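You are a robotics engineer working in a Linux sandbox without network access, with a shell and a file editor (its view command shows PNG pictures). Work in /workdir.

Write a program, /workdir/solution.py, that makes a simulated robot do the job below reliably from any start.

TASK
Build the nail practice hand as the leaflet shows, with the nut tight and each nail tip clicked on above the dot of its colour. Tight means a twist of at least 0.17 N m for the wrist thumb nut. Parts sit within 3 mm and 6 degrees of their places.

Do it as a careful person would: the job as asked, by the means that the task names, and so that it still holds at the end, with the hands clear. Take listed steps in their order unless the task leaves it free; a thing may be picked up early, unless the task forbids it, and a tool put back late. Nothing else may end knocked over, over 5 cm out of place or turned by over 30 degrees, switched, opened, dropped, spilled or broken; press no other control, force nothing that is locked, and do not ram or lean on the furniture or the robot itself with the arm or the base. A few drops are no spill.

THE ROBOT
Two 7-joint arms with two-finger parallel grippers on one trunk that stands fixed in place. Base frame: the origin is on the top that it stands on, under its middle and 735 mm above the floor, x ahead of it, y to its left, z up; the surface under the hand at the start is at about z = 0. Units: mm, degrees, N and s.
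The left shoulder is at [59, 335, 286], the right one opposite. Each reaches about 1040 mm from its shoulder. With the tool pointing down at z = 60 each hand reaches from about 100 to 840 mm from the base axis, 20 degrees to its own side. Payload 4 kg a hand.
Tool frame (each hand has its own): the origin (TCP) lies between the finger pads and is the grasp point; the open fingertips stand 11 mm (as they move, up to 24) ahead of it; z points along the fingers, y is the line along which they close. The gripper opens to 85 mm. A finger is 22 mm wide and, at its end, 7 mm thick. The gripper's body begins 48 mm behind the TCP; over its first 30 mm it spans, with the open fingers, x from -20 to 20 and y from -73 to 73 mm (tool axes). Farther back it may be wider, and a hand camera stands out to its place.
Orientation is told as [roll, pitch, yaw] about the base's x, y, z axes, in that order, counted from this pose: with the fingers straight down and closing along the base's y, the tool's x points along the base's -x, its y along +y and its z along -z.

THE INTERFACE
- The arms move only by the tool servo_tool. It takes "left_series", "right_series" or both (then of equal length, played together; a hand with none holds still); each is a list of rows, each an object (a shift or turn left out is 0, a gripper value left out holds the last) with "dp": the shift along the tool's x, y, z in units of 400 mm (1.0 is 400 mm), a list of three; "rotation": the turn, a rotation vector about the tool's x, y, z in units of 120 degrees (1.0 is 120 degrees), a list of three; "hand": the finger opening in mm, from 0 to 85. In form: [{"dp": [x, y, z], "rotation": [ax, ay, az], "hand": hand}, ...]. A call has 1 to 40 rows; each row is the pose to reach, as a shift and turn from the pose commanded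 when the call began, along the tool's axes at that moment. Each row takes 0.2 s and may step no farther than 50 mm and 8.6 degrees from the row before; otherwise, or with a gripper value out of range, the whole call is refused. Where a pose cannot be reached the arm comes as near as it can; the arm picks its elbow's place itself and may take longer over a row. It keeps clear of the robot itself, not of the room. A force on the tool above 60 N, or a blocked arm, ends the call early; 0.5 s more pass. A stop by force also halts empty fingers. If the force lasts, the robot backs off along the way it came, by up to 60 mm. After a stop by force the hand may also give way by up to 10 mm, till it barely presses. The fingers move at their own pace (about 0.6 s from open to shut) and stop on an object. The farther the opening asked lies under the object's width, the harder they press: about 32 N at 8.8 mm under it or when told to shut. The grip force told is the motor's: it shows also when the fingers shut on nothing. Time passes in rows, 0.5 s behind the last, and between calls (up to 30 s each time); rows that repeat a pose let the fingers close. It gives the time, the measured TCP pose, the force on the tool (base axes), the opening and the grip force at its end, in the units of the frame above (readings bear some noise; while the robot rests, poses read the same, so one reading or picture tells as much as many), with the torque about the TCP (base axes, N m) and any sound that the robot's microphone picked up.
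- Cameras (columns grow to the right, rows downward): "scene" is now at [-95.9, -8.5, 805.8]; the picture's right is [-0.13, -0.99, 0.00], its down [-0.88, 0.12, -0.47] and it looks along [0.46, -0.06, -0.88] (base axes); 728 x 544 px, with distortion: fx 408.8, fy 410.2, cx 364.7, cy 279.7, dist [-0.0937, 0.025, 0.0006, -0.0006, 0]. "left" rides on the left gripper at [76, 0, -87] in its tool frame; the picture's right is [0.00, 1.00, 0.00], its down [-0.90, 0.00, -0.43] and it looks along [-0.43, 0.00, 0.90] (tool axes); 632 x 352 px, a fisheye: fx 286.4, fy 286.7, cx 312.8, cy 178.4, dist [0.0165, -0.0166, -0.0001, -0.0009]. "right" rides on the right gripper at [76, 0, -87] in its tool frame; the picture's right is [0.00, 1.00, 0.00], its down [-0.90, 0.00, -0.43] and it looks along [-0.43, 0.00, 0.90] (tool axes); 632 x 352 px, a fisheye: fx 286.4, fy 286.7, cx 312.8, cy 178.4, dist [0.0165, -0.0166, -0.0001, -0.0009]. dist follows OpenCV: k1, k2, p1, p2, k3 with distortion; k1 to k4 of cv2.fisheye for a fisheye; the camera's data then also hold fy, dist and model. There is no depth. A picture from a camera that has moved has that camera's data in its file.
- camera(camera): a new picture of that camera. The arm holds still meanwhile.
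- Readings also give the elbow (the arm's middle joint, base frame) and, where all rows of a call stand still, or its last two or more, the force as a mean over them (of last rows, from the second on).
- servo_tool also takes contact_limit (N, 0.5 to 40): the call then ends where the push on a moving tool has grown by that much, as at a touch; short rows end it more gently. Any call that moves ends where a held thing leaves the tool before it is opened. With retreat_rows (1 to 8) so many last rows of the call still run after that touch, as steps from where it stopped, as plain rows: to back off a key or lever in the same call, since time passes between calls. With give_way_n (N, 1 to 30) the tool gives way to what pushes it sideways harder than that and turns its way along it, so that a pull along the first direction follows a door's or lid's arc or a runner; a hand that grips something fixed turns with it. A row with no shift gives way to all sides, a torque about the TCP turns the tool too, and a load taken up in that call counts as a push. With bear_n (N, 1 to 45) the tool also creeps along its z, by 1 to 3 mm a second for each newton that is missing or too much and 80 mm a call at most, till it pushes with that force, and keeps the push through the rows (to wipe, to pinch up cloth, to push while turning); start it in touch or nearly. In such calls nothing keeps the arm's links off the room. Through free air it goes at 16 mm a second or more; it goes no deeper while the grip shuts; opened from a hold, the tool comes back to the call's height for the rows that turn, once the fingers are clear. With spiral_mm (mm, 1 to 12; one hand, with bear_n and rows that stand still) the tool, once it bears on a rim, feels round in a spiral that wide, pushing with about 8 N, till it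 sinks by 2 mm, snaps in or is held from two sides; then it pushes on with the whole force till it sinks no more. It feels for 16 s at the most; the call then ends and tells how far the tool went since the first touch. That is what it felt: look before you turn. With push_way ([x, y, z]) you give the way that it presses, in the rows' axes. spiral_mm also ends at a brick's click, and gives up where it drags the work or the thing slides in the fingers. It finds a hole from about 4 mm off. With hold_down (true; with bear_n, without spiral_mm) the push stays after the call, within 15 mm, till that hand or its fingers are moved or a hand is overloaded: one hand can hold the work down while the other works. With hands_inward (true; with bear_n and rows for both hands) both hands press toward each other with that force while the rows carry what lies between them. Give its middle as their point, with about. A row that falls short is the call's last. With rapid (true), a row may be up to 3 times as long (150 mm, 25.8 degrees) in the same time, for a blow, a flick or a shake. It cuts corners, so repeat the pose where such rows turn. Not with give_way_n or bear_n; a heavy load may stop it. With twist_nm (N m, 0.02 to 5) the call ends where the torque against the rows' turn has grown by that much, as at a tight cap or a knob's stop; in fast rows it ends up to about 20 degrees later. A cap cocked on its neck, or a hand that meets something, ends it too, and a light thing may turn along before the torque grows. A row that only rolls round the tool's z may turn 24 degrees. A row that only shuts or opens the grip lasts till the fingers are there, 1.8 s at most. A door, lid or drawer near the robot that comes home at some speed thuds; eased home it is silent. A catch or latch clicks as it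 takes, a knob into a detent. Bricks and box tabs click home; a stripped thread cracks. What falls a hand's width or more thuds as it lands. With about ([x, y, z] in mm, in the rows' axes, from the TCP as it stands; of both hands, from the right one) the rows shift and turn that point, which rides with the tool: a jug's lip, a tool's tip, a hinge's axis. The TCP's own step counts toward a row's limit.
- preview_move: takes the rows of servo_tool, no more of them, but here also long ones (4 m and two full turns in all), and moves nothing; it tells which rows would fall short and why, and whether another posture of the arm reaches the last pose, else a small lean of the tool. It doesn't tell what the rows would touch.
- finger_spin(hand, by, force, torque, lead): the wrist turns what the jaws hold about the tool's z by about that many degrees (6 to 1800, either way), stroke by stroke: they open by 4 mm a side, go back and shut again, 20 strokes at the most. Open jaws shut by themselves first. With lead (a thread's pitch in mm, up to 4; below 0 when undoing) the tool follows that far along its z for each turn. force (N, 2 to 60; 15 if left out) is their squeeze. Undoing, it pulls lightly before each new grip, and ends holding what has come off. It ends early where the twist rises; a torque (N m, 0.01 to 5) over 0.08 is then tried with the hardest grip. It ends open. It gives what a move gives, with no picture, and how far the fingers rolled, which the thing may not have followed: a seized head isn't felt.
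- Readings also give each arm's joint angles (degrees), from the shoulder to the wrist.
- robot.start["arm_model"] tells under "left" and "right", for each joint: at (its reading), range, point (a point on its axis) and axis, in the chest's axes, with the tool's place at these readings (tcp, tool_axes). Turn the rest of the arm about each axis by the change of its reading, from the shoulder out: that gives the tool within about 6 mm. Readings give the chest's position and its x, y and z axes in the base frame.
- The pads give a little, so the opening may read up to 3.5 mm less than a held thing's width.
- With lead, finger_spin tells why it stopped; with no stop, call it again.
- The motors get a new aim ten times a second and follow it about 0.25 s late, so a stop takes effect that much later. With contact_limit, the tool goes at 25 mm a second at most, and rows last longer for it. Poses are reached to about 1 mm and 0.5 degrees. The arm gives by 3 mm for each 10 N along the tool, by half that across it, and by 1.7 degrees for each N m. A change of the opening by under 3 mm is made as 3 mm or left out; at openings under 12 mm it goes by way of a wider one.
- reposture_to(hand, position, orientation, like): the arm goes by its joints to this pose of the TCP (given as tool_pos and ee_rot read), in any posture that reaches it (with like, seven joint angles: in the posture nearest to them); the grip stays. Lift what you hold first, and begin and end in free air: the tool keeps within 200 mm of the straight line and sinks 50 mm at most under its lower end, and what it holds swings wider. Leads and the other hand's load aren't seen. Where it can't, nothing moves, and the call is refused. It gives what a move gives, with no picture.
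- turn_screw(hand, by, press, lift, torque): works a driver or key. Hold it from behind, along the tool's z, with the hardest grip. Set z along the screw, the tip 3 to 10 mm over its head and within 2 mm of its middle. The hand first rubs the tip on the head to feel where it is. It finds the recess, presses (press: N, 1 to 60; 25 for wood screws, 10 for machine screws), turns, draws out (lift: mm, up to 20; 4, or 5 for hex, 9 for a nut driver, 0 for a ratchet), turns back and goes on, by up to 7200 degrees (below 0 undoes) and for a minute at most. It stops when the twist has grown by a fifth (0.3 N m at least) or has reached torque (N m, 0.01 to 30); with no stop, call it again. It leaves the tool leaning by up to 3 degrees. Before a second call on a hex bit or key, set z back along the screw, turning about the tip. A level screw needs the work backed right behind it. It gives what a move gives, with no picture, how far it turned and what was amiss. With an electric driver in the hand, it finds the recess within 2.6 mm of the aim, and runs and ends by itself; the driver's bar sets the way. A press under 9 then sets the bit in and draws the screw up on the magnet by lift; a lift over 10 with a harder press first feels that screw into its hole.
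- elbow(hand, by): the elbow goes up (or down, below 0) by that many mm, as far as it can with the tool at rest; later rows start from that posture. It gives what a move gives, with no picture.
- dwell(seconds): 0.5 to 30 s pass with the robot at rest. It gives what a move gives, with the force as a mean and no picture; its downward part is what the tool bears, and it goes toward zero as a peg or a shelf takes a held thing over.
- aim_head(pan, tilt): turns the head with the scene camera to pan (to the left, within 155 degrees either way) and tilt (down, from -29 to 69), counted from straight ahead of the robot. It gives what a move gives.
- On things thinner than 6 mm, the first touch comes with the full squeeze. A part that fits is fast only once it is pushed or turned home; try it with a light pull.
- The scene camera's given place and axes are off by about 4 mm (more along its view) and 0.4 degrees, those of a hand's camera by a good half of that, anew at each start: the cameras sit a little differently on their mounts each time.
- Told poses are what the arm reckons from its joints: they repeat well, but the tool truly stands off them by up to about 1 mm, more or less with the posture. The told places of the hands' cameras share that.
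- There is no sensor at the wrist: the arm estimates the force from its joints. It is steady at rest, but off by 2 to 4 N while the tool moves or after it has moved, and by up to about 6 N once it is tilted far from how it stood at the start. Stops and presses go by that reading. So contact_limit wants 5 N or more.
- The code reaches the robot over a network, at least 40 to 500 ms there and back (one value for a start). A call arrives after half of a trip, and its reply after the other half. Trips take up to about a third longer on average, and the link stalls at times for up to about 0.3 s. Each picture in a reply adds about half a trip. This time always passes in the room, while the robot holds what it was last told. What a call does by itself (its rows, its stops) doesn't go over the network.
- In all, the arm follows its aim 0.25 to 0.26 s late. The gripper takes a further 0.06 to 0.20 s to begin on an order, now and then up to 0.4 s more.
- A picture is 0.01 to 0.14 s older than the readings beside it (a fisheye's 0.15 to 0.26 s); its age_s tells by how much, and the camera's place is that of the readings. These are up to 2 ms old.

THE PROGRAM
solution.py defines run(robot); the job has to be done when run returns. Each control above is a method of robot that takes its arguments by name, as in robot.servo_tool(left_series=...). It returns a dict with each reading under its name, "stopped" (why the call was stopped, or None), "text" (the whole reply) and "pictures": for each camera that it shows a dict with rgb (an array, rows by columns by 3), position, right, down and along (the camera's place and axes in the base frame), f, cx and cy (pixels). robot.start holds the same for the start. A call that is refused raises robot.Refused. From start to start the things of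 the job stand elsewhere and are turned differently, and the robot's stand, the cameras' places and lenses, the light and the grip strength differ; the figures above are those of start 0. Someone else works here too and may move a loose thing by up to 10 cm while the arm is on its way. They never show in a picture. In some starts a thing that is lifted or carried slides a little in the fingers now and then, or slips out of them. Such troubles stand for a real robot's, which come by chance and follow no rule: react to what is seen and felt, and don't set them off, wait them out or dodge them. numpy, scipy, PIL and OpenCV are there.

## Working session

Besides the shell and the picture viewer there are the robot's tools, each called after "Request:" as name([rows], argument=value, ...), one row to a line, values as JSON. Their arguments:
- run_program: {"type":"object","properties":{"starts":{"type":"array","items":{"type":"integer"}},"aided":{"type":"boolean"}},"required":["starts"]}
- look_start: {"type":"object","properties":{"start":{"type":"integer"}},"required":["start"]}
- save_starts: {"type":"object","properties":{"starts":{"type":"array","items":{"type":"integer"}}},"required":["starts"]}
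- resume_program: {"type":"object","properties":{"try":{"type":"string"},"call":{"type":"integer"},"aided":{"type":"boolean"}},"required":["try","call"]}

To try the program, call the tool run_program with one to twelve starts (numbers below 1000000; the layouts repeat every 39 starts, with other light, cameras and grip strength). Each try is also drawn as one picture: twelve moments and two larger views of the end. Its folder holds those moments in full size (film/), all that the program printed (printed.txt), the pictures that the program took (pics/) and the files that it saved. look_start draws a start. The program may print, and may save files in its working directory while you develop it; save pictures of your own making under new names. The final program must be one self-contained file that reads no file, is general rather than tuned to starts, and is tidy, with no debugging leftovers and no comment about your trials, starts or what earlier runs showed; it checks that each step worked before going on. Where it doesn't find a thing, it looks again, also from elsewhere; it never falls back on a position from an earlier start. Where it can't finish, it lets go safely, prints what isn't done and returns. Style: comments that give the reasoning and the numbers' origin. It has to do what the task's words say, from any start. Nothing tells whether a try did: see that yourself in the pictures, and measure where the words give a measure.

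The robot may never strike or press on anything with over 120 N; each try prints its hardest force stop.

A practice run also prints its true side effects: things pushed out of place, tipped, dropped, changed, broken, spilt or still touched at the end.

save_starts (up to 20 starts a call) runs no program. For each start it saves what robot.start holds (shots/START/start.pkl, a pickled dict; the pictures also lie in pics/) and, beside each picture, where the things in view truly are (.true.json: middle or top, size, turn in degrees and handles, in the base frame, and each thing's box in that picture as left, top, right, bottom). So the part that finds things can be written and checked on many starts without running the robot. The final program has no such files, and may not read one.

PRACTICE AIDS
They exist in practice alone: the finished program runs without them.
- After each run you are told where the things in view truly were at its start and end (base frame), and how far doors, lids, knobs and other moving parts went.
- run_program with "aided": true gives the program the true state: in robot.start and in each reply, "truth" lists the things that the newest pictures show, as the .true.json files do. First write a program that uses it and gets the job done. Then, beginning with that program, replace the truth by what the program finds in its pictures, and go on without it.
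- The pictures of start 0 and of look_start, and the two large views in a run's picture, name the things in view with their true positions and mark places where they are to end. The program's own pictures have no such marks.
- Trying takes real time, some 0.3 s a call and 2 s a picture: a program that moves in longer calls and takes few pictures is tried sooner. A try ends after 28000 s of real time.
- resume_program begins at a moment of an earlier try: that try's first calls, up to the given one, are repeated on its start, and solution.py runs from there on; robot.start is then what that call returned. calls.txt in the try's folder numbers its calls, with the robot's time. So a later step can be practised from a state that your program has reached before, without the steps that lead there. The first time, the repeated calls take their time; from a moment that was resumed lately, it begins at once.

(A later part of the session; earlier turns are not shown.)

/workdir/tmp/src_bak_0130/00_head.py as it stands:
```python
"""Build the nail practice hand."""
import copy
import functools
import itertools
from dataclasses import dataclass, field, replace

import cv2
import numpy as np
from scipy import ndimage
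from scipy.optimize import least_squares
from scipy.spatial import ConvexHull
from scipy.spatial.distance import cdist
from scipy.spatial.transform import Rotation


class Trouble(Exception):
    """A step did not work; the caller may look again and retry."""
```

```bash
cd /workdir; wc -l src/*.py; ls runs | tail -8; cat mk.sh mkr.sh build.sh; cat src/80_job.py
```

```text
    30 src/00_head.py
   123 src/10_geometry.py
   278 src/20_vision.py
   164 src/25_parts.py
   332 src/30_find.py
   350 src/40_arm.py
   192 src/50_cell.py
   199 src/55_look.py
   128 src/60_grips.py
   145 src/65_plan.py
   311 src/70_skills.py
   221 src/75_mount.py
   175 src/80_job.py
  2648 total
027_start11
027_start3
027_start4
027_start7
028_start7
029_start7
030_start3
030_start7
#!/bin/bash
cd /workdir; ./build.sh src/[0-8]*.py dev/helpers.py dev/wrap.py
#!/bin/bash
# ./mkr.sh 'TODO=[..];UNFAST=[];SKIP=[]'
cd /workdir; echo "$1" > tmp/opts.py; ./build.sh src/[0-8]*.py dev/helpers.py dev/resume.py tmp/opts.py dev/wrap.py
#!/bin/bash
# ./build.sh file...  -> solution.py
cd /workdir; cat "$@" > solution.py; python3 -m py_compile solution.py && wc -l solution.py


# --------------------------------------------------------------------------
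# The job
# --------------------------------------------------------------------------
MOST_TROUBLES, MOST_ROUNDS = 7, 25  # for one part


def prepare(cell):
    """Find the large things, calibrate the hands' cameras on the rest, and read its dots."""
    for arm in cell.arms:  # nothing is known of the table yet, so go straight up first
        arm.rise()
    for attempts_left in (3, 2, 1, 0):
        try:
            survey(cell)
            cell.seats = seats_for(read_dots(cell, [picture for arm in cell.arms for picture in calibrate(cell, arm)]))
            return
        except Trouble as trouble:
            if not attempts_left:
                raise
            print(f"Looking again: {trouble}.")


def next_move(cell, seat):
    """The next thing to do toward filling this seat."""
    if not cell.stock_taken:  # all parts have to be known, for the jaws must keep clear of them
        for tray in cell.trays:
            glance(cell, tray.pose.p, 270)
        search(cell, cell.wanted(), (250,))
        cell.stock_taken = True
    search(cell, [seat.kind], (250, 180))
    parts = sorted((part for part in cell.loose if part.kind == seat.kind), key=lambda part: -part.score)
    if not parts:
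        cell.mirages, cell.loose = [], [part for part in cell.loose if not part.askew]
        cell.astray.add(seat.kind)
        raise Trouble(f"the {seat.kind} is not to be found")
    parts = parts[:cell.wanted()[seat.kind]]
    if seat.kind in cell.astray and not all(examine(cell, part) for part in parts):
        raise Outdated(f"the {seat.kind} is not where it seemed to be")
    errands = [Errand(cell, part, seat.pose) for part in parts]
    for margin in (2.0, 1.0, 0.3):
        moves = [move for errand in errands if (move := errand.next_move(margin))]
        if moves:
            return min(moves, key=lambda move: move.how != "mount")
    # Other parts may be in the way: take the nearest one elsewhere.
    place = parts[0].pose.p
    for other in sorted(cell.loose, key=lambda part: np.linalg.norm(part.pose.p - place))[1:5]:
        its_seat = next(each for each in cell.seats if each.kind == other.kind)
        if np.linalg.norm(other.pose.p - place) < 280 and (move := Errand(cell, other, its_seat.pose).stopover(1.0, place)):
            return move
    cell.forget(parts[0])
    raise Trouble(f"no arm gets hold of the {seat.kind}")


def carry_out(cell, move, seat):
    part, hold = move.part, move.holds[0]
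    print(f"-- {move.how} {part.kind}", [(h.arm.side, np.round(heading_and_lean(part.pose * h.tool)).tolist()) for h in move.holds], move.goal and show(move.goal), len(REC.log))  # DEV
    if move.how == "slide":
        return slide(cell, part, hold, move.goal)
    if part.kind == "back":
        set_on_back(cell, part, move.holds, seat)
    else:
        pick(cell, part, hold)
        if move.how == "carry":
            return put_down(cell, hold.arm, move.goal)
        if move.how == "turn":
            return turn_over(cell, hold.arm)
        (set_on_tip if part.kind in TIPS else set_on)(cell, hold.arm, seat)
    cell.built.append(seat)
    if sits(cell, seat, [cell.photo(hold.arm)]) is None:
        raise Trouble(f"the {seat.kind} is not seen on its seat")


def free_hands(cell):
    """Put back what is held, or else set it down on the spot, and lift the hands clear."""
    for arm in cell.arms:
        if arm.held:
            try:
                put_down(cell, arm, cell.taken_from)
            except Trouble as trouble:
                print(f"Letting go here: {trouble}.")
        if arm.held:
            lower(arm, arm.pose.raised(-150))
            part = let_go(arm, 8.0)
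            cell.last_seen[part.kind] = part.pose.p
        if arm.lowest(arm.pose, arm.opening) < CARRY_HEIGHT:
            if arm.reading("gripper_force") > 5:
                arm.set_jaws(min(arm.opening + 8, WIDE_OPEN))
            withdraw(arm, 50)


def inspect(cell, seat):
    """Whether the part is on its seat, seen from close by with empty hands."""
    picture = cell.look_at((cell.rest * seat.pose).p, 160)
    return picture is not None and sits(cell, seat, [picture]) is not None


def recover(cell, seat):
    """After a trouble: empty the hands, find the rest again, and see whether the part is on or not."""
    free_hands(cell)
    for attempts_left in (2, 1, 0):
        try:
            survey(cell)
            picture = cell.look_at(cell.rest.p + REST_TOP * UP, 230)
            if picture:
                cell.check_rest([picture])
            break
        except Trouble as trouble:
            if not attempts_left:
                raise Lost(trouble) from None
    if seat in cell.built:
        cell.built.remove(seat)
    if inspect(cell, seat):
        cell.built.append(seat)
    else:
        cell.astray.add(seat.kind)
    cell.upset = False


def install(cell, seat):
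    """Fetch a part, put it on and fasten it, however many tries that takes within reason."""
    troubles = 0
    for arm in cell.arms:
        arm.setbacks.clear()
    for _ in range(MOST_ROUNDS):
        try:
            if cell.upset:
                recover(cell, seat)
            if seat not in cell.built:
                carry_out(cell, next_move(cell, seat), seat)
            if seat in cell.built:
                if not seat.fast and seat.kind in ("nut", *TIPS):
                    (tighten if seat.kind == "nut" else press_home)(cell, seat)
                seat.fast = True
                return
        except Lost:
            raise
        except Outdated as news:
            print(f"Planning anew: {news}.")
        except Trouble as trouble:
            print(f"Trying again: {trouble}.")
            for arm in cell.arms:
                arm.setbacks.append(arm.aim.R)
            troubles, cell.upset = troubles + 1, True
            if troubles == MOST_TROUBLES:
                break
    raise Trouble(f"the {seat.kind} could not be put on")


def stand_clear(cell):
    try:
        free_hands(cell)
        for arm in cell.arms:
            arm.park()
    except Trouble as trouble:
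        print(f"The arms stay where they are: {trouble}.")


def run(robot):
    cell = Cell(robot)
    try:
        prepare(cell)
        for seat in cell.seats:
            print("==", seat.kind, len(REC.log))  # DEV
            try:
                install(cell, seat)
            except Trouble as trouble:
                if seat.kind not in TIPS or isinstance(trouble, Lost):  # no later step needs a tip
                    raise
                print(f"Going on without it: {trouble}.")
    except Trouble as trouble:
        print(f"Stopping: {trouble}.")
    stand_clear(cell)
    left = [seat.kind for seat in cell.seats if not (seat.fast and seat in cell.built)] if cell.seats else KIT
    print(f"Not done: {', '.join(left)}." if left else "The hand is built, its nut tight and all tips clicked on.")
```

```bash
cd /workdir; cat src/00_head.py src/10_geometry.py src/40_arm.py
```

```text
"""Build the nail practice hand."""
import contextlib
import copy
import functools
import itertools
import re
from collections import Counter
from dataclasses import dataclass, field, replace

import cv2
import numpy as np
from scipy import ndimage
from scipy.optimize import least_squares
from scipy.spatial import ConvexHull
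from scipy.spatial.distance import cdist
from scipy.spatial.transform import Rotation


class Trouble(Exception):
    """A step did not work; the caller may look again and retry."""


class Lost(Trouble):
    """The rest is not to be found any more, so no move near the table is safe."""


class Outdated(Trouble):
    """A close look has shown that the plan no longer fits; nothing was touched."""


# --------------------------------------------------------------------------
# Geometry (mm and degrees throughout)
# --------------------------------------------------------------------------
UP = np.array([0.0, 0.0, 1.0])
FINGERS_DOWN = np.diag([-1.0, 1.0, -1.0])  # tool axes at orientation [0, 0, 0]


def wrap(angle):
    return (angle + 180.0) % 360.0 - 180.0


def toward(angle):
    """Level unit vector."""
    return np.array([np.cos(np.radians(angle)), np.sin(np.radians(angle)), 0.0])


def bearing(v):
    return np.degrees(np.arctan2(v[1], v[0]))


def turn_z(angle):
    c, s = toward(angle)[:2]
    return np.array([[c, -s, 0.0], [s, c, 0.0], [0.0, 0.0, 1.0]])


def turn_y(angle):
    c, s = toward(angle)[:2]
    return np.array([[c, 0.0, s], [0.0, 1.0, 0.0], [-s, 0.0, c]])


class Pose:
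    """A rigid frame: origin p and axes R (as columns)."""

    def __init__(self, p, R):
        self.p, self.R = np.array(p, float), np.array(R, float)

    def __mul__(self, other):
        return Pose(self.p + self.R @ other.p, self.R @ other.R)

    def inverse(self):
        return Pose(-self.R.T @ self.p, self.R.T)

    def out(self, points):
        """Points of this frame, told in the outer frame."""
        return np.asarray(points, float) @ self.R.T + self.p

    def into(self, points):
        return (np.asarray(points, float) - self.p) @ self.R

    def shifted(self, shift):
        return Pose(self.p + shift, self.R)

    def raised(self, height):
        return self.shifted(height * UP)

    def nudged(self, step):
        """Shifted by step[:3] and turned by step[3:] about its own origin, in outer axes."""
        return Pose(self.p + step[:3], Rotation.from_rotvec(step[3:], degrees=True).as_matrix() @ self.R)

    def step_to(self, other):
        return np.r_[other.p - self.p, Rotation.from_matrix(other.R @ self.R.T).as_rotvec(degrees=True)]

    @property
    def yaw(self):
        """Turn about the vertical, read off the y axis: that one stays level in a tool that leans."""
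        return wrap(bearing(self.R[:, 1]) - 90.0)

    @property
    def tilt(self):
        return np.degrees(np.arccos(np.clip(self.R[2, 2], -1, 1)))


def between(start, goal, step, turn=7.0, most=1000):
    """Poses on the straight way to the goal, at most `step` mm and `turn` degrees apart."""
    way = start.step_to(goal)
    count = int(np.clip(np.ceil(max(np.linalg.norm(way[:3]) / step, np.linalg.norm(way[3:]) / turn)), 1, most))
    return [start.nudged(way * (k + 1) / count) for k in range(count)]


def flat(x, y, z, yaw=0.0):
    """Pose of a thing that lies level."""
    return Pose((x, y, z), turn_z(yaw))


HALF_TURN = flat(0, 0, 0, 180)


def levelled(pose, z=None):
    return flat(*pose.p[:2], pose.p[2] if z is None else z, pose.yaw)


def differ(first, second, shift, turn):
    """Whether two poses differ by more than so many millimetres or degrees, seen from above."""
    return np.linalg.norm((first.p - second.p)[:2]) > shift or abs(wrap(first.yaw - second.yaw)) > turn


def tool_pose(p, heading, lean=0.0):
    """The tool with its camera on the side `heading`, pointing `lean` degrees out to that side.

    The line along which the jaws close always stays level.
    """
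    return Pose(p, turn_z(heading + 180.0) @ turn_y(lean) @ FINGERS_DOWN)


def heading_and_lean(tool):
    return wrap(tool.yaw + 180.0), np.degrees(np.arctan2(tool.R[2, 0], -tool.R[2, 2]))


def box_distance(points, low, high):
    """Signed distance from an axis-parallel box, below zero inside."""
    d = np.maximum(np.asarray(low) - points, points - np.asarray(high))
    return np.linalg.norm(np.maximum(d, 0), axis=-1) + np.minimum(d.max(axis=-1), 0)


def outside(pose, size, points):
    """How far points lie outside a slab, seen from above."""
    return box_distance(pose.into(points)[..., :2], -np.array(size) / 2, np.array(size) / 2)


def post_distance(points, centre, radius, height):
    """Signed distance from an upright cylinder that stands on the table."""
    d = np.stack([np.linalg.norm(points[..., :2] - centre, axis=-1) - radius, points[..., 2] - height], -1)
    return np.linalg.norm(np.maximum(d, 0), axis=-1) + np.minimum(d.max(axis=-1), 0)
# --------------------------------------------------------------------------
# The arms: reach, clearance and moves
# --------------------------------------------------------------------------
SIDES = {"left": 1, "right": -1}
SHOULDER = np.array([60.0, 330.0, 285.7])  # the left one; these lengths are those of arm_model
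UPPER_ARM, FOREARM, WRIST_TO_TCP = 420.8, 314.3, 309.5
JOINT_RANGE = np.array([175, 126, 175, 145, 175, 117, 175])
# Shoulder to wrist: the elbow's stops allow 243 to 735 mm; the rest is room for corrections.
NEAREST, FARTHEST = 256.0, 724.0
SWIVELS = np.arange(-45.0, 61.0, 7.5)  # of the elbow round the shoulder-wrist line, outward from on top
CAMERA_ON_TOOL = np.array([76.0, 0.0, -87.0])
JAW_WIDTH, JAW_THICK, WIDE_OPEN = 22.0, 7.0, 85.0
SIDE_LIMIT = 790.0  # no part of an arm goes farther sideways: a wall may stand at the table's end
FURNITURE_TOP = 330.0  # a counter beside the table, with what stands on it
PARK_HEIGHT = 430.0
SWEEP_STEP = np.array([36.0, 4.0, 36.0, 7.0, 7.0, 7.0])  # about one row's worth of each number of `to_sweep`


def fingertip_reach(opening):
    """How far the fingertips stand ahead of the TCP (measured by touching the table)."""
    return np.interp(opening, [0, 15, 25, 40, 60, 74, 85], [24.0, 24.0, 23.6, 22.3, 18.5, 14.6, 10.6])


@functools.cache
def jaw_points(opening):
    """Points all over the lower parts of both jaws."""
    tip = fingertip_reach(opening)
    return np.array([(x, side * (opening / 2 + depth * (JAW_THICK + 0.15 * up + 0.8 * max(up - 39, 0))), tip - up)
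                     for x in np.linspace(-JAW_WIDTH / 2, JAW_WIDTH / 2, 7) for side in (1, -1)
                     for depth in (0, 0.5, 1) for up in (0, 4, 9, 15, 22, 30, 39, 48, 57)])


def gripper_balls(opening):
    """Balls (x, y, z, radius) that cover the two jaws behind their pads, the gripper, its cameras and the wrist."""
    y = opening / 2 + 10
    return np.array([(0, y, -15, 17), (0, -y, -15, 17), (0, 50, -58, 25), (0, -50, -58, 25),
                     (0, 46, -90, 24), (0, -46, -90, 24), (0, 0, -100, 42), (-38, 0, -140, 26),
                     (82, 0, -105, 27), (65, 25, -155, 35), (65, -25, -155, 35),
                     (0, 0, -170, 50), (0, 0, -235, 50), (0, 0, -300, 52)], float)


def shoulder_of(side):
    return SHOULDER * (1, SIDES[side], 1)


def wrist_of(tool):
    return tool.p - WRIST_TO_TCP * tool.R[:, 2]


def spin_of(side, tool):
    """How far the hand's camera is turned from pointing away from the shoulder; mostly the last joint's doing."""
    return wrap(tool.yaw + 180 - bearing(wrist_of(tool) - shoulder_of(side)))


def balls_gap(first, second):
    return (cdist(first[:, :3], second[:, :3]) - first[:, 3:] - second[:, 3]).min()


def best_posture(side, tool):
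    """(discomfort, joint angles, elbow) of the easiest posture for a tool pose, or None.

    The links' small sideways offsets are left out, which is good to a degree or two.
    """
    sign, shoulder, wrist = SIDES[side], shoulder_of(side), wrist_of(tool)
    span = np.linalg.norm(wrist - shoulder)
    if not NEAREST <= span <= FARTHEST:
        return None
    axis = (wrist - shoulder) / span
    along = (UPPER_ARM ** 2 - FOREARM ** 2 + span ** 2) / (2 * span)
    # An upper arm that passes the vertical leaves the shoulder's joints half a turn round.
    outward = np.degrees(np.arccos(axis[2]) - np.arccos(along / UPPER_ARM))
    if outward < 4:
        return None
    top = UP - axis[2] * axis
    top /= np.linalg.norm(top) + 1e-9
    swivel = np.radians(SWIVELS)[:, None]
    elbows = shoulder + along * axis + np.sqrt(UPPER_ARM ** 2 - along ** 2) * (
        np.cos(swivel) * top + np.sin(swivel) * sign * np.cross(top, axis))
    # Each pair of joints points the next link; the later links are then told in that link's axes.
    links = np.stack([elbows - shoulder, wrist - elbows, np.tile(tool.R[:, 2], (len(elbows), 1)),
                      np.tile(-tool.R[:, 0], (len(elbows), 1))])
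    joints = []
    for k in range(3):
        x, y, z = links[..., 0], links[..., 1], links[..., 2]
        swing, bend = np.arctan2(y[k], x[k]), np.arctan2(np.hypot(x[k], y[k]), z[k])
        if k == 2:  # a nearly straight wrist bends the other way rather than swing half round
            other_way = (np.abs(swing) > np.pi / 2) & (bend < np.radians(45))
            swing, bend = np.where(other_way, swing - np.sign(swing) * np.pi, swing), np.where(other_way, -bend, bend)
        x, y = np.cos(swing) * x + np.sin(swing) * y, np.cos(swing) * y - np.sin(swing) * x
        links = np.stack([np.cos(bend) * x - np.sin(bend) * z, y, np.cos(bend) * z + np.sin(bend) * x], -1)
        joints += [swing * (sign if k else -sign), bend]
    joints.append(sign * np.arctan2(links[3, :, 1], links[3, :, 0]))
    joints = np.degrees(joints).T
    room = JOINT_RANGE - np.abs(joints)
    cost = (np.abs(SWIVELS - 12) / 15 + np.maximum(25 - room[:, [0, 2, 4, 6]], 0).sum(1) / 5
            + np.maximum(10 - room[:, 5], 0) / 2 + np.maximum(15 - np.abs(joints[:, 5]), 0) / 8)
    cost[room[:, [0, 1, 2, 4, 5, 6]].min(1) < 4] = np.inf
    cost[np.abs(sign * joints[:, 6] + spin_of(side, tool)) > 180] = np.inf  # wound up by more than half a turn
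    k = np.argmin(cost)
    if np.isinf(cost[k]):
        return None
    strain = (max(span - 690, 0) + max(290 - span, 0)) / 10 + max(14 - outward, 0) / 4 + max(15 - joints[k, 5], 0) / 3
    return cost[k] + strain, joints[k], elbows[k]


def to_sweep(side, tool, joints):
    """A pose as the wrist's radius, bearing and height round the shoulder, and the hand's roll, pitch and spin.

    Straight lines in these numbers keep the wrist within reach, and the last joint off its stops:
    it can't turn right round, so it tells which whole turn the spin is counted in.
    """
    wrist = wrist_of(tool) - shoulder_of(side)
    roll, pitch, yaw = Rotation.from_matrix(tool.R @ FINGERS_DOWN).as_euler("xyz", degrees=True)
    spin = -SIDES[side] * joints[6]
    spin += wrap(yaw + 180 - bearing(wrist) - spin)
    return np.array([np.hypot(*wrist[:2]), bearing(wrist), wrist[2], roll, pitch, spin])


def from_sweep(side, place):
    radius, direction, height, roll, pitch, spin = place
    axes = Rotation.from_euler("xyz", (roll, pitch, direction + spin - 180), degrees=True).as_matrix() @ FINGERS_DOWN
    return Pose(shoulder_of(side) + radius * toward(direction) + height * UP + WRIST_TO_TCP * axes[:, 2], axes)


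def connect(first, last, is_free):
    """Places from the first to the last with free legs between them, or None.

    Where the straight way is blocked, paths grow at random from both ends till two of them meet.
    """
    chance, paths = np.random.default_rng(0), ([[first]], [[last]])
    head, tail = [first], [last]
    for k in range(1500):
        if is_free(head[-1], tail[0]):
            places = head + tail
            for place in places[1:-1]:  # cut the corners that can be cut
                at = next(i for i, each in enumerate(places) if each is place)
                if is_free(places[at - 1], places[at + 1]):
                    del places[at]
            return places
        own, others = paths[k % 2], paths[1 - k % 2]
        path = own[chance.integers(len(own))]
        place = path[-1] + SWEEP_STEP * (chance.normal(0, (2, 2, 2, 0.3, 1.5, 4)) + (0, 0, 1, 0, 0, 0))
        if is_free(path[-1], place) if own is paths[0] else is_free(place, path[-1]):
            own.append(path + [place])
            nearest = min(others, key=lambda other: np.linalg.norm((other[-1] - place) / SWEEP_STEP))
            head, tail = (own[-1], nearest[::-1]) if own is paths[0] else (nearest, own[-1][::-1])
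    return None


class Arm:
    """One arm.

    Rows count from the commanded pose, which is never told, and each move ends some 0.25 mm off it
    at random. So `aim` keeps a reckoning of it that leans on the readings only bit by bit.
    """

    def __init__(self, cell, side):
        self.cell, self.robot, self.side = cell, cell.robot, side
        self.aim = self.pose
        self.mount = np.zeros(6)  # the hand camera's true place and turn against the told ones
        self.glare = 0.0  # how much of its recent pictures was overexposed; from a third on, parts get hard to tell
        self.held, self.grip = None, 0.0
        self.setbacks = []  # tool axes with which something has gone wrong, so that a retry prefers others
        # High and out to its own side, it is clear of the other arm and of the head's view.
        place = shoulder_of(side) + 450 * toward(30 * SIDES[side])
        self.parking = tool_pose((*place[:2], PARK_HEIGHT), -60 * SIDES[side])
        self.parked_bulk = self.bulk(self.parking, best_posture(side, self.parking)[2], WIDE_OPEN)

    def reading(self, name):
        return np.array(self.cell.readings[f"{self.side}_{name}"], float)

    @property
    def pose(self):
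        turn = Rotation.from_euler("xyz", self.reading("ee_rot"), degrees=True).as_matrix()
        return Pose(self.reading("tool_pos"), turn @ FINGERS_DOWN)

    @property
    def force(self):
        return self.reading("contact_force")

    @property
    def opening(self):
        return float(self.reading("opening"))

    def bulk(self, tool, elbow, opening):
        """Balls (x, y, z, radius) that cover the hand and then the arm's two long links."""
        hand, wrist, shoulder = gripper_balls(opening), wrist_of(tool), shoulder_of(self.side)
        links = [wrist + (elbow - wrist) * k / 4 for k in (1, 2, 3, 4)]
        links += [elbow + (shoulder - elbow) * k / 5 for k in (1, 2, 3)]
        return np.c_[np.vstack([tool.out(hand[:, :3]), links]), np.r_[hand[:, 3], [60.0] * 3, [72.0] * 4]]

    def discomfort(self, tool, opening=WIDE_OPEN, margin=8.0, beside=None):
        """How awkward a pose is; infinite where it is out of reach, or too near a thing or the other arm.

        That arm is taken to be parked, unless `beside` gives its bulk.
        """
        posture = best_posture(self.side, tool)
        if posture is None:
            return np.inf
        balls, shoulder = self.bulk(tool, posture[2], opening), shoulder_of(self.side)
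        hand, body = balls[:-7], balls[2:]
        gap = min((self.cell.distance_to_room(balls[:, :3], self.side) - balls[:, 3]).min(),
                  (self.cell.distance_to_work(body[:, :3]) - body[:, 3]).min(),
                  (post_distance(hand[:, :3], shoulder[:2], 52.0, shoulder[2] + 50) - hand[:, 3]).min(),
                  balls_gap(balls, self.cell.other_than(self).parked_bulk if beside is None else beside))
        if gap < margin:
            return np.inf
        setbacks = sum(np.abs(tool.R - axes).max() < 0.1 for axes in self.setbacks)
        return posture[0] + max(30 - gap, 0) / 10 + 6 * setbacks + 25 * max(self.glare - 0.33, 0)

    def rows(self, poses, opening=None):
        steps = [self.aim.inverse() * pose for pose in poses]
        return [{"dp": list(step.p / 400.0), **({} if opening is None else {"hand": float(opening)}),
                 "rotation": list(Rotation.from_matrix(step.R).as_rotvec(degrees=True) / 120.0)} for step in steps]

    def follow(self, poses, opening=None, pressing=False, **options):
        """Go through the poses, one row each. Gives the reason for a stop, or None."""
        stopped = self.cell.call("servo_tool", **{f"{self.side}_series": self.rows(poses, opening)}, **options)["stopped"]
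        off = poses[-1].step_to(self.pose)
        if stopped:
            self.aim = self.pose
        elif pressing:  # the arm gives way, so the reading says nothing of the aim
            self.aim = poses[-1]
        else:
            fell_short = np.linalg.norm(off[:3]) > 2.5 or np.linalg.norm(off[3:]) > 1.5
            self.aim = poses[-1].nudged(off if fell_short else 0.35 * off)
        if self.held and (self.opening < self.grip - 3 or "left the tool" in (stopped or "")):
            kind, self.held = self.held.kind, None
            self.cell.last_seen[kind] = self.pose.p
            self.cell.astray.add(kind)
            raise Trouble(f"the {kind} has slipped out of the jaws")
        return stopped

    def line(self, goal, step=40.0, rest=0, **options):
        """A straight move in rows of at most `step` mm and 7 degrees, then `rest` rows of standing still."""
        return self.follow(between(self.aim, goal, step, most=40 - rest) + [goal] * rest, **options)

    def command(self, name, **arguments):
        """Any other control that moves this arm."""
        reply = self.cell.call(name, hand=self.side, **arguments)
        self.aim = self.pose
        return reply

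    def set_jaws(self, opening):
        if abs(self.opening - opening) > 1.5:
            self.follow([self.aim] * 3, opening=opening, pressing=True)

    def lowest(self, tool, *openings):
        """Height of the lowest point of the jaws and of what they hold."""
        points = [jaw_points(opening) for opening in openings]
        points += [self.held.pose.out(points_of(self.held.kind))] if self.held else []
        return tool.out(np.vstack(points))[:, 2].min()

    def route(self, goal, opening):
        """Rows that lead to the goal clear of everything; None if there are none."""
        start, posture, other = self.aim, best_posture(self.side, goal), self.cell.other_than(self)
        if posture is None:
            return None
        beside = None if other.is_parked else other.bulk(other.pose, other.reading("elbow"), other.opening)

        def leg(first, last):
            if abs(last[5]) > max(abs(first[5]), 185):
                return None
            poses = []
            for place in np.linspace(first, last, int(np.linalg.norm((last - first) / SWEEP_STEP)) + 2):
                pose = from_sweep(self.side, place)
                pose = pose.raised(max(self.cell.passing_height(pose.p) - self.lowest(pose, opening, self.opening), 0))
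                # The ends may be tight, but in between there is room for the arm's cutting of corners.
                margin = min(3 + 0.15 * min(np.linalg.norm(pose.p - end.p) for end in (start, goal)), 20)
                if poses and np.isinf(self.discomfort(pose, opening, margin, beside)):
                    return None
                poses.append(pose)
            return poses

        places = connect(to_sweep(self.side, start, self.reading("joint angles")), to_sweep(self.side, goal, posture[1]), leg)
        if places is None:
            return None
        corners = [start, *itertools.chain(*(leg(a, b) for a, b in zip(places, places[1:]))), goal]
        return [row for a, b in zip(corners, corners[1:]) for row in between(a, b, 42.0, 8.0)]

    def travel(self, goal, opening=None):
        """Go anywhere. Gives whether the arm got there."""
        rows = self.route(goal, self.opening if opening is None else opening)
        if rows is None: print("NO ROUTE", self.side, self.pose.p, heading_and_lean(self.pose), goal.p, heading_and_lean(goal))  # DEV
        if rows is None:
            return False
        while rows:  # in pieces, so that neither the hand nor the elbow strays far from the route
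            count = next((max(k, 4) for k, row in enumerate(rows[:16]) if self.is_stretched(row)), 16)
            piece, rows = rows[:count], rows[count:]
            stopped = self.follow(piece, opening=opening)
            if stopped:
                raise Trouble(f"the {self.side} arm was stopped on its way: {stopped}")
            if np.linalg.norm(self.pose.p - piece[-1].p) > 15:
                print("STRAYED", self.side, self.pose.p, piece[-1].p, self.reading("joint angles"))  # DEV
                return False
            self.raise_elbow()
        self.line(goal, rest=1)
        off = self.pose.step_to(goal)
        return np.linalg.norm(off[:3]) < 5 and np.linalg.norm(off[3:]) < 3

    def is_stretched(self, tool):
        """Reaching so far, the elbow lies low over the leaflet, and it swings most as the hand turns."""
        wrist = wrist_of(tool)
        return np.linalg.norm(wrist - shoulder_of(self.side)) > 620 and wrist[2] < 520

    @property
    def is_twisted(self):
        """A wrist that passes near the straight may end bent the other way, and then its joints soon run out."""
        return self.reading("joint angles")[5] < -45

    def raise_elbow(self):
        """The elbow drifts round the shoulder-wrist line as the hand turns; bring it back on top."""
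        shoulder = shoulder_of(self.side)
        axis = wrist_of(self.pose) - shoulder
        axis /= np.linalg.norm(axis)
        out = self.reading("elbow") - shoulder
        out -= (out @ axis) * axis
        highest = np.linalg.norm(out) * np.hypot(axis[0], axis[1])
        swivel, sag = (30, 10) if self.is_stretched(self.pose) else (50, 40)
        if out[2] < np.cos(np.radians(swivel)) * highest and highest - out[2] > sag:
            print("elbow", self.side, self.reading("joint angles"))  # DEV
            self.command("elbow", by=0.97 * highest - out[2])
            print("  ->", self.reading("joint angles"))  # DEV

    @property
    def is_parked(self):
        return np.linalg.norm(self.pose.p - self.parking.p) < 20

    def rise(self):
        self.line(self.pose.raised(max(PARK_HEIGHT - self.pose.p[2], 0)))

    def park(self):
        """Stand aside, with the joints unwound."""
        if not self.is_parked and not any(self.travel(self.parking) for _ in range(2)):
            last = self.reading("joint angles")[6]
            if abs(last) > 160:  # at its stop the last joint would end any move
                self.line(self.pose.raised(40) * flat(0, 0, 0, -45 * SIDES[self.side] * np.sign(last)))
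            self.rise()
        joints = best_posture(self.side, self.parking)[1]
        angles = Rotation.from_matrix(self.parking.R @ FINGERS_DOWN).as_euler("xyz", degrees=True)
        for _ in range(3):  # the robot's own search for a way doesn't always succeed
            unwound = self.is_parked and np.abs(self.reading("joint angles") - joints).max() < 120
            # A move by the joints isn't checked against the room and may dip by 50 mm, so only up high.
            if unwound or self.pose.p[2] < FURNITURE_TOP + 50:
                break
            print("REPOSTURE", self.side, self.pose.p, self.reading("joint angles"))  # DEV
            with contextlib.suppress(Trouble):
                self.command("reposture_to", position=list(self.parking.p), orientation=list(angles), like=list(joints))
        if not self.is_parked:
            raise Trouble(f"the {self.side} arm finds no way out")
```

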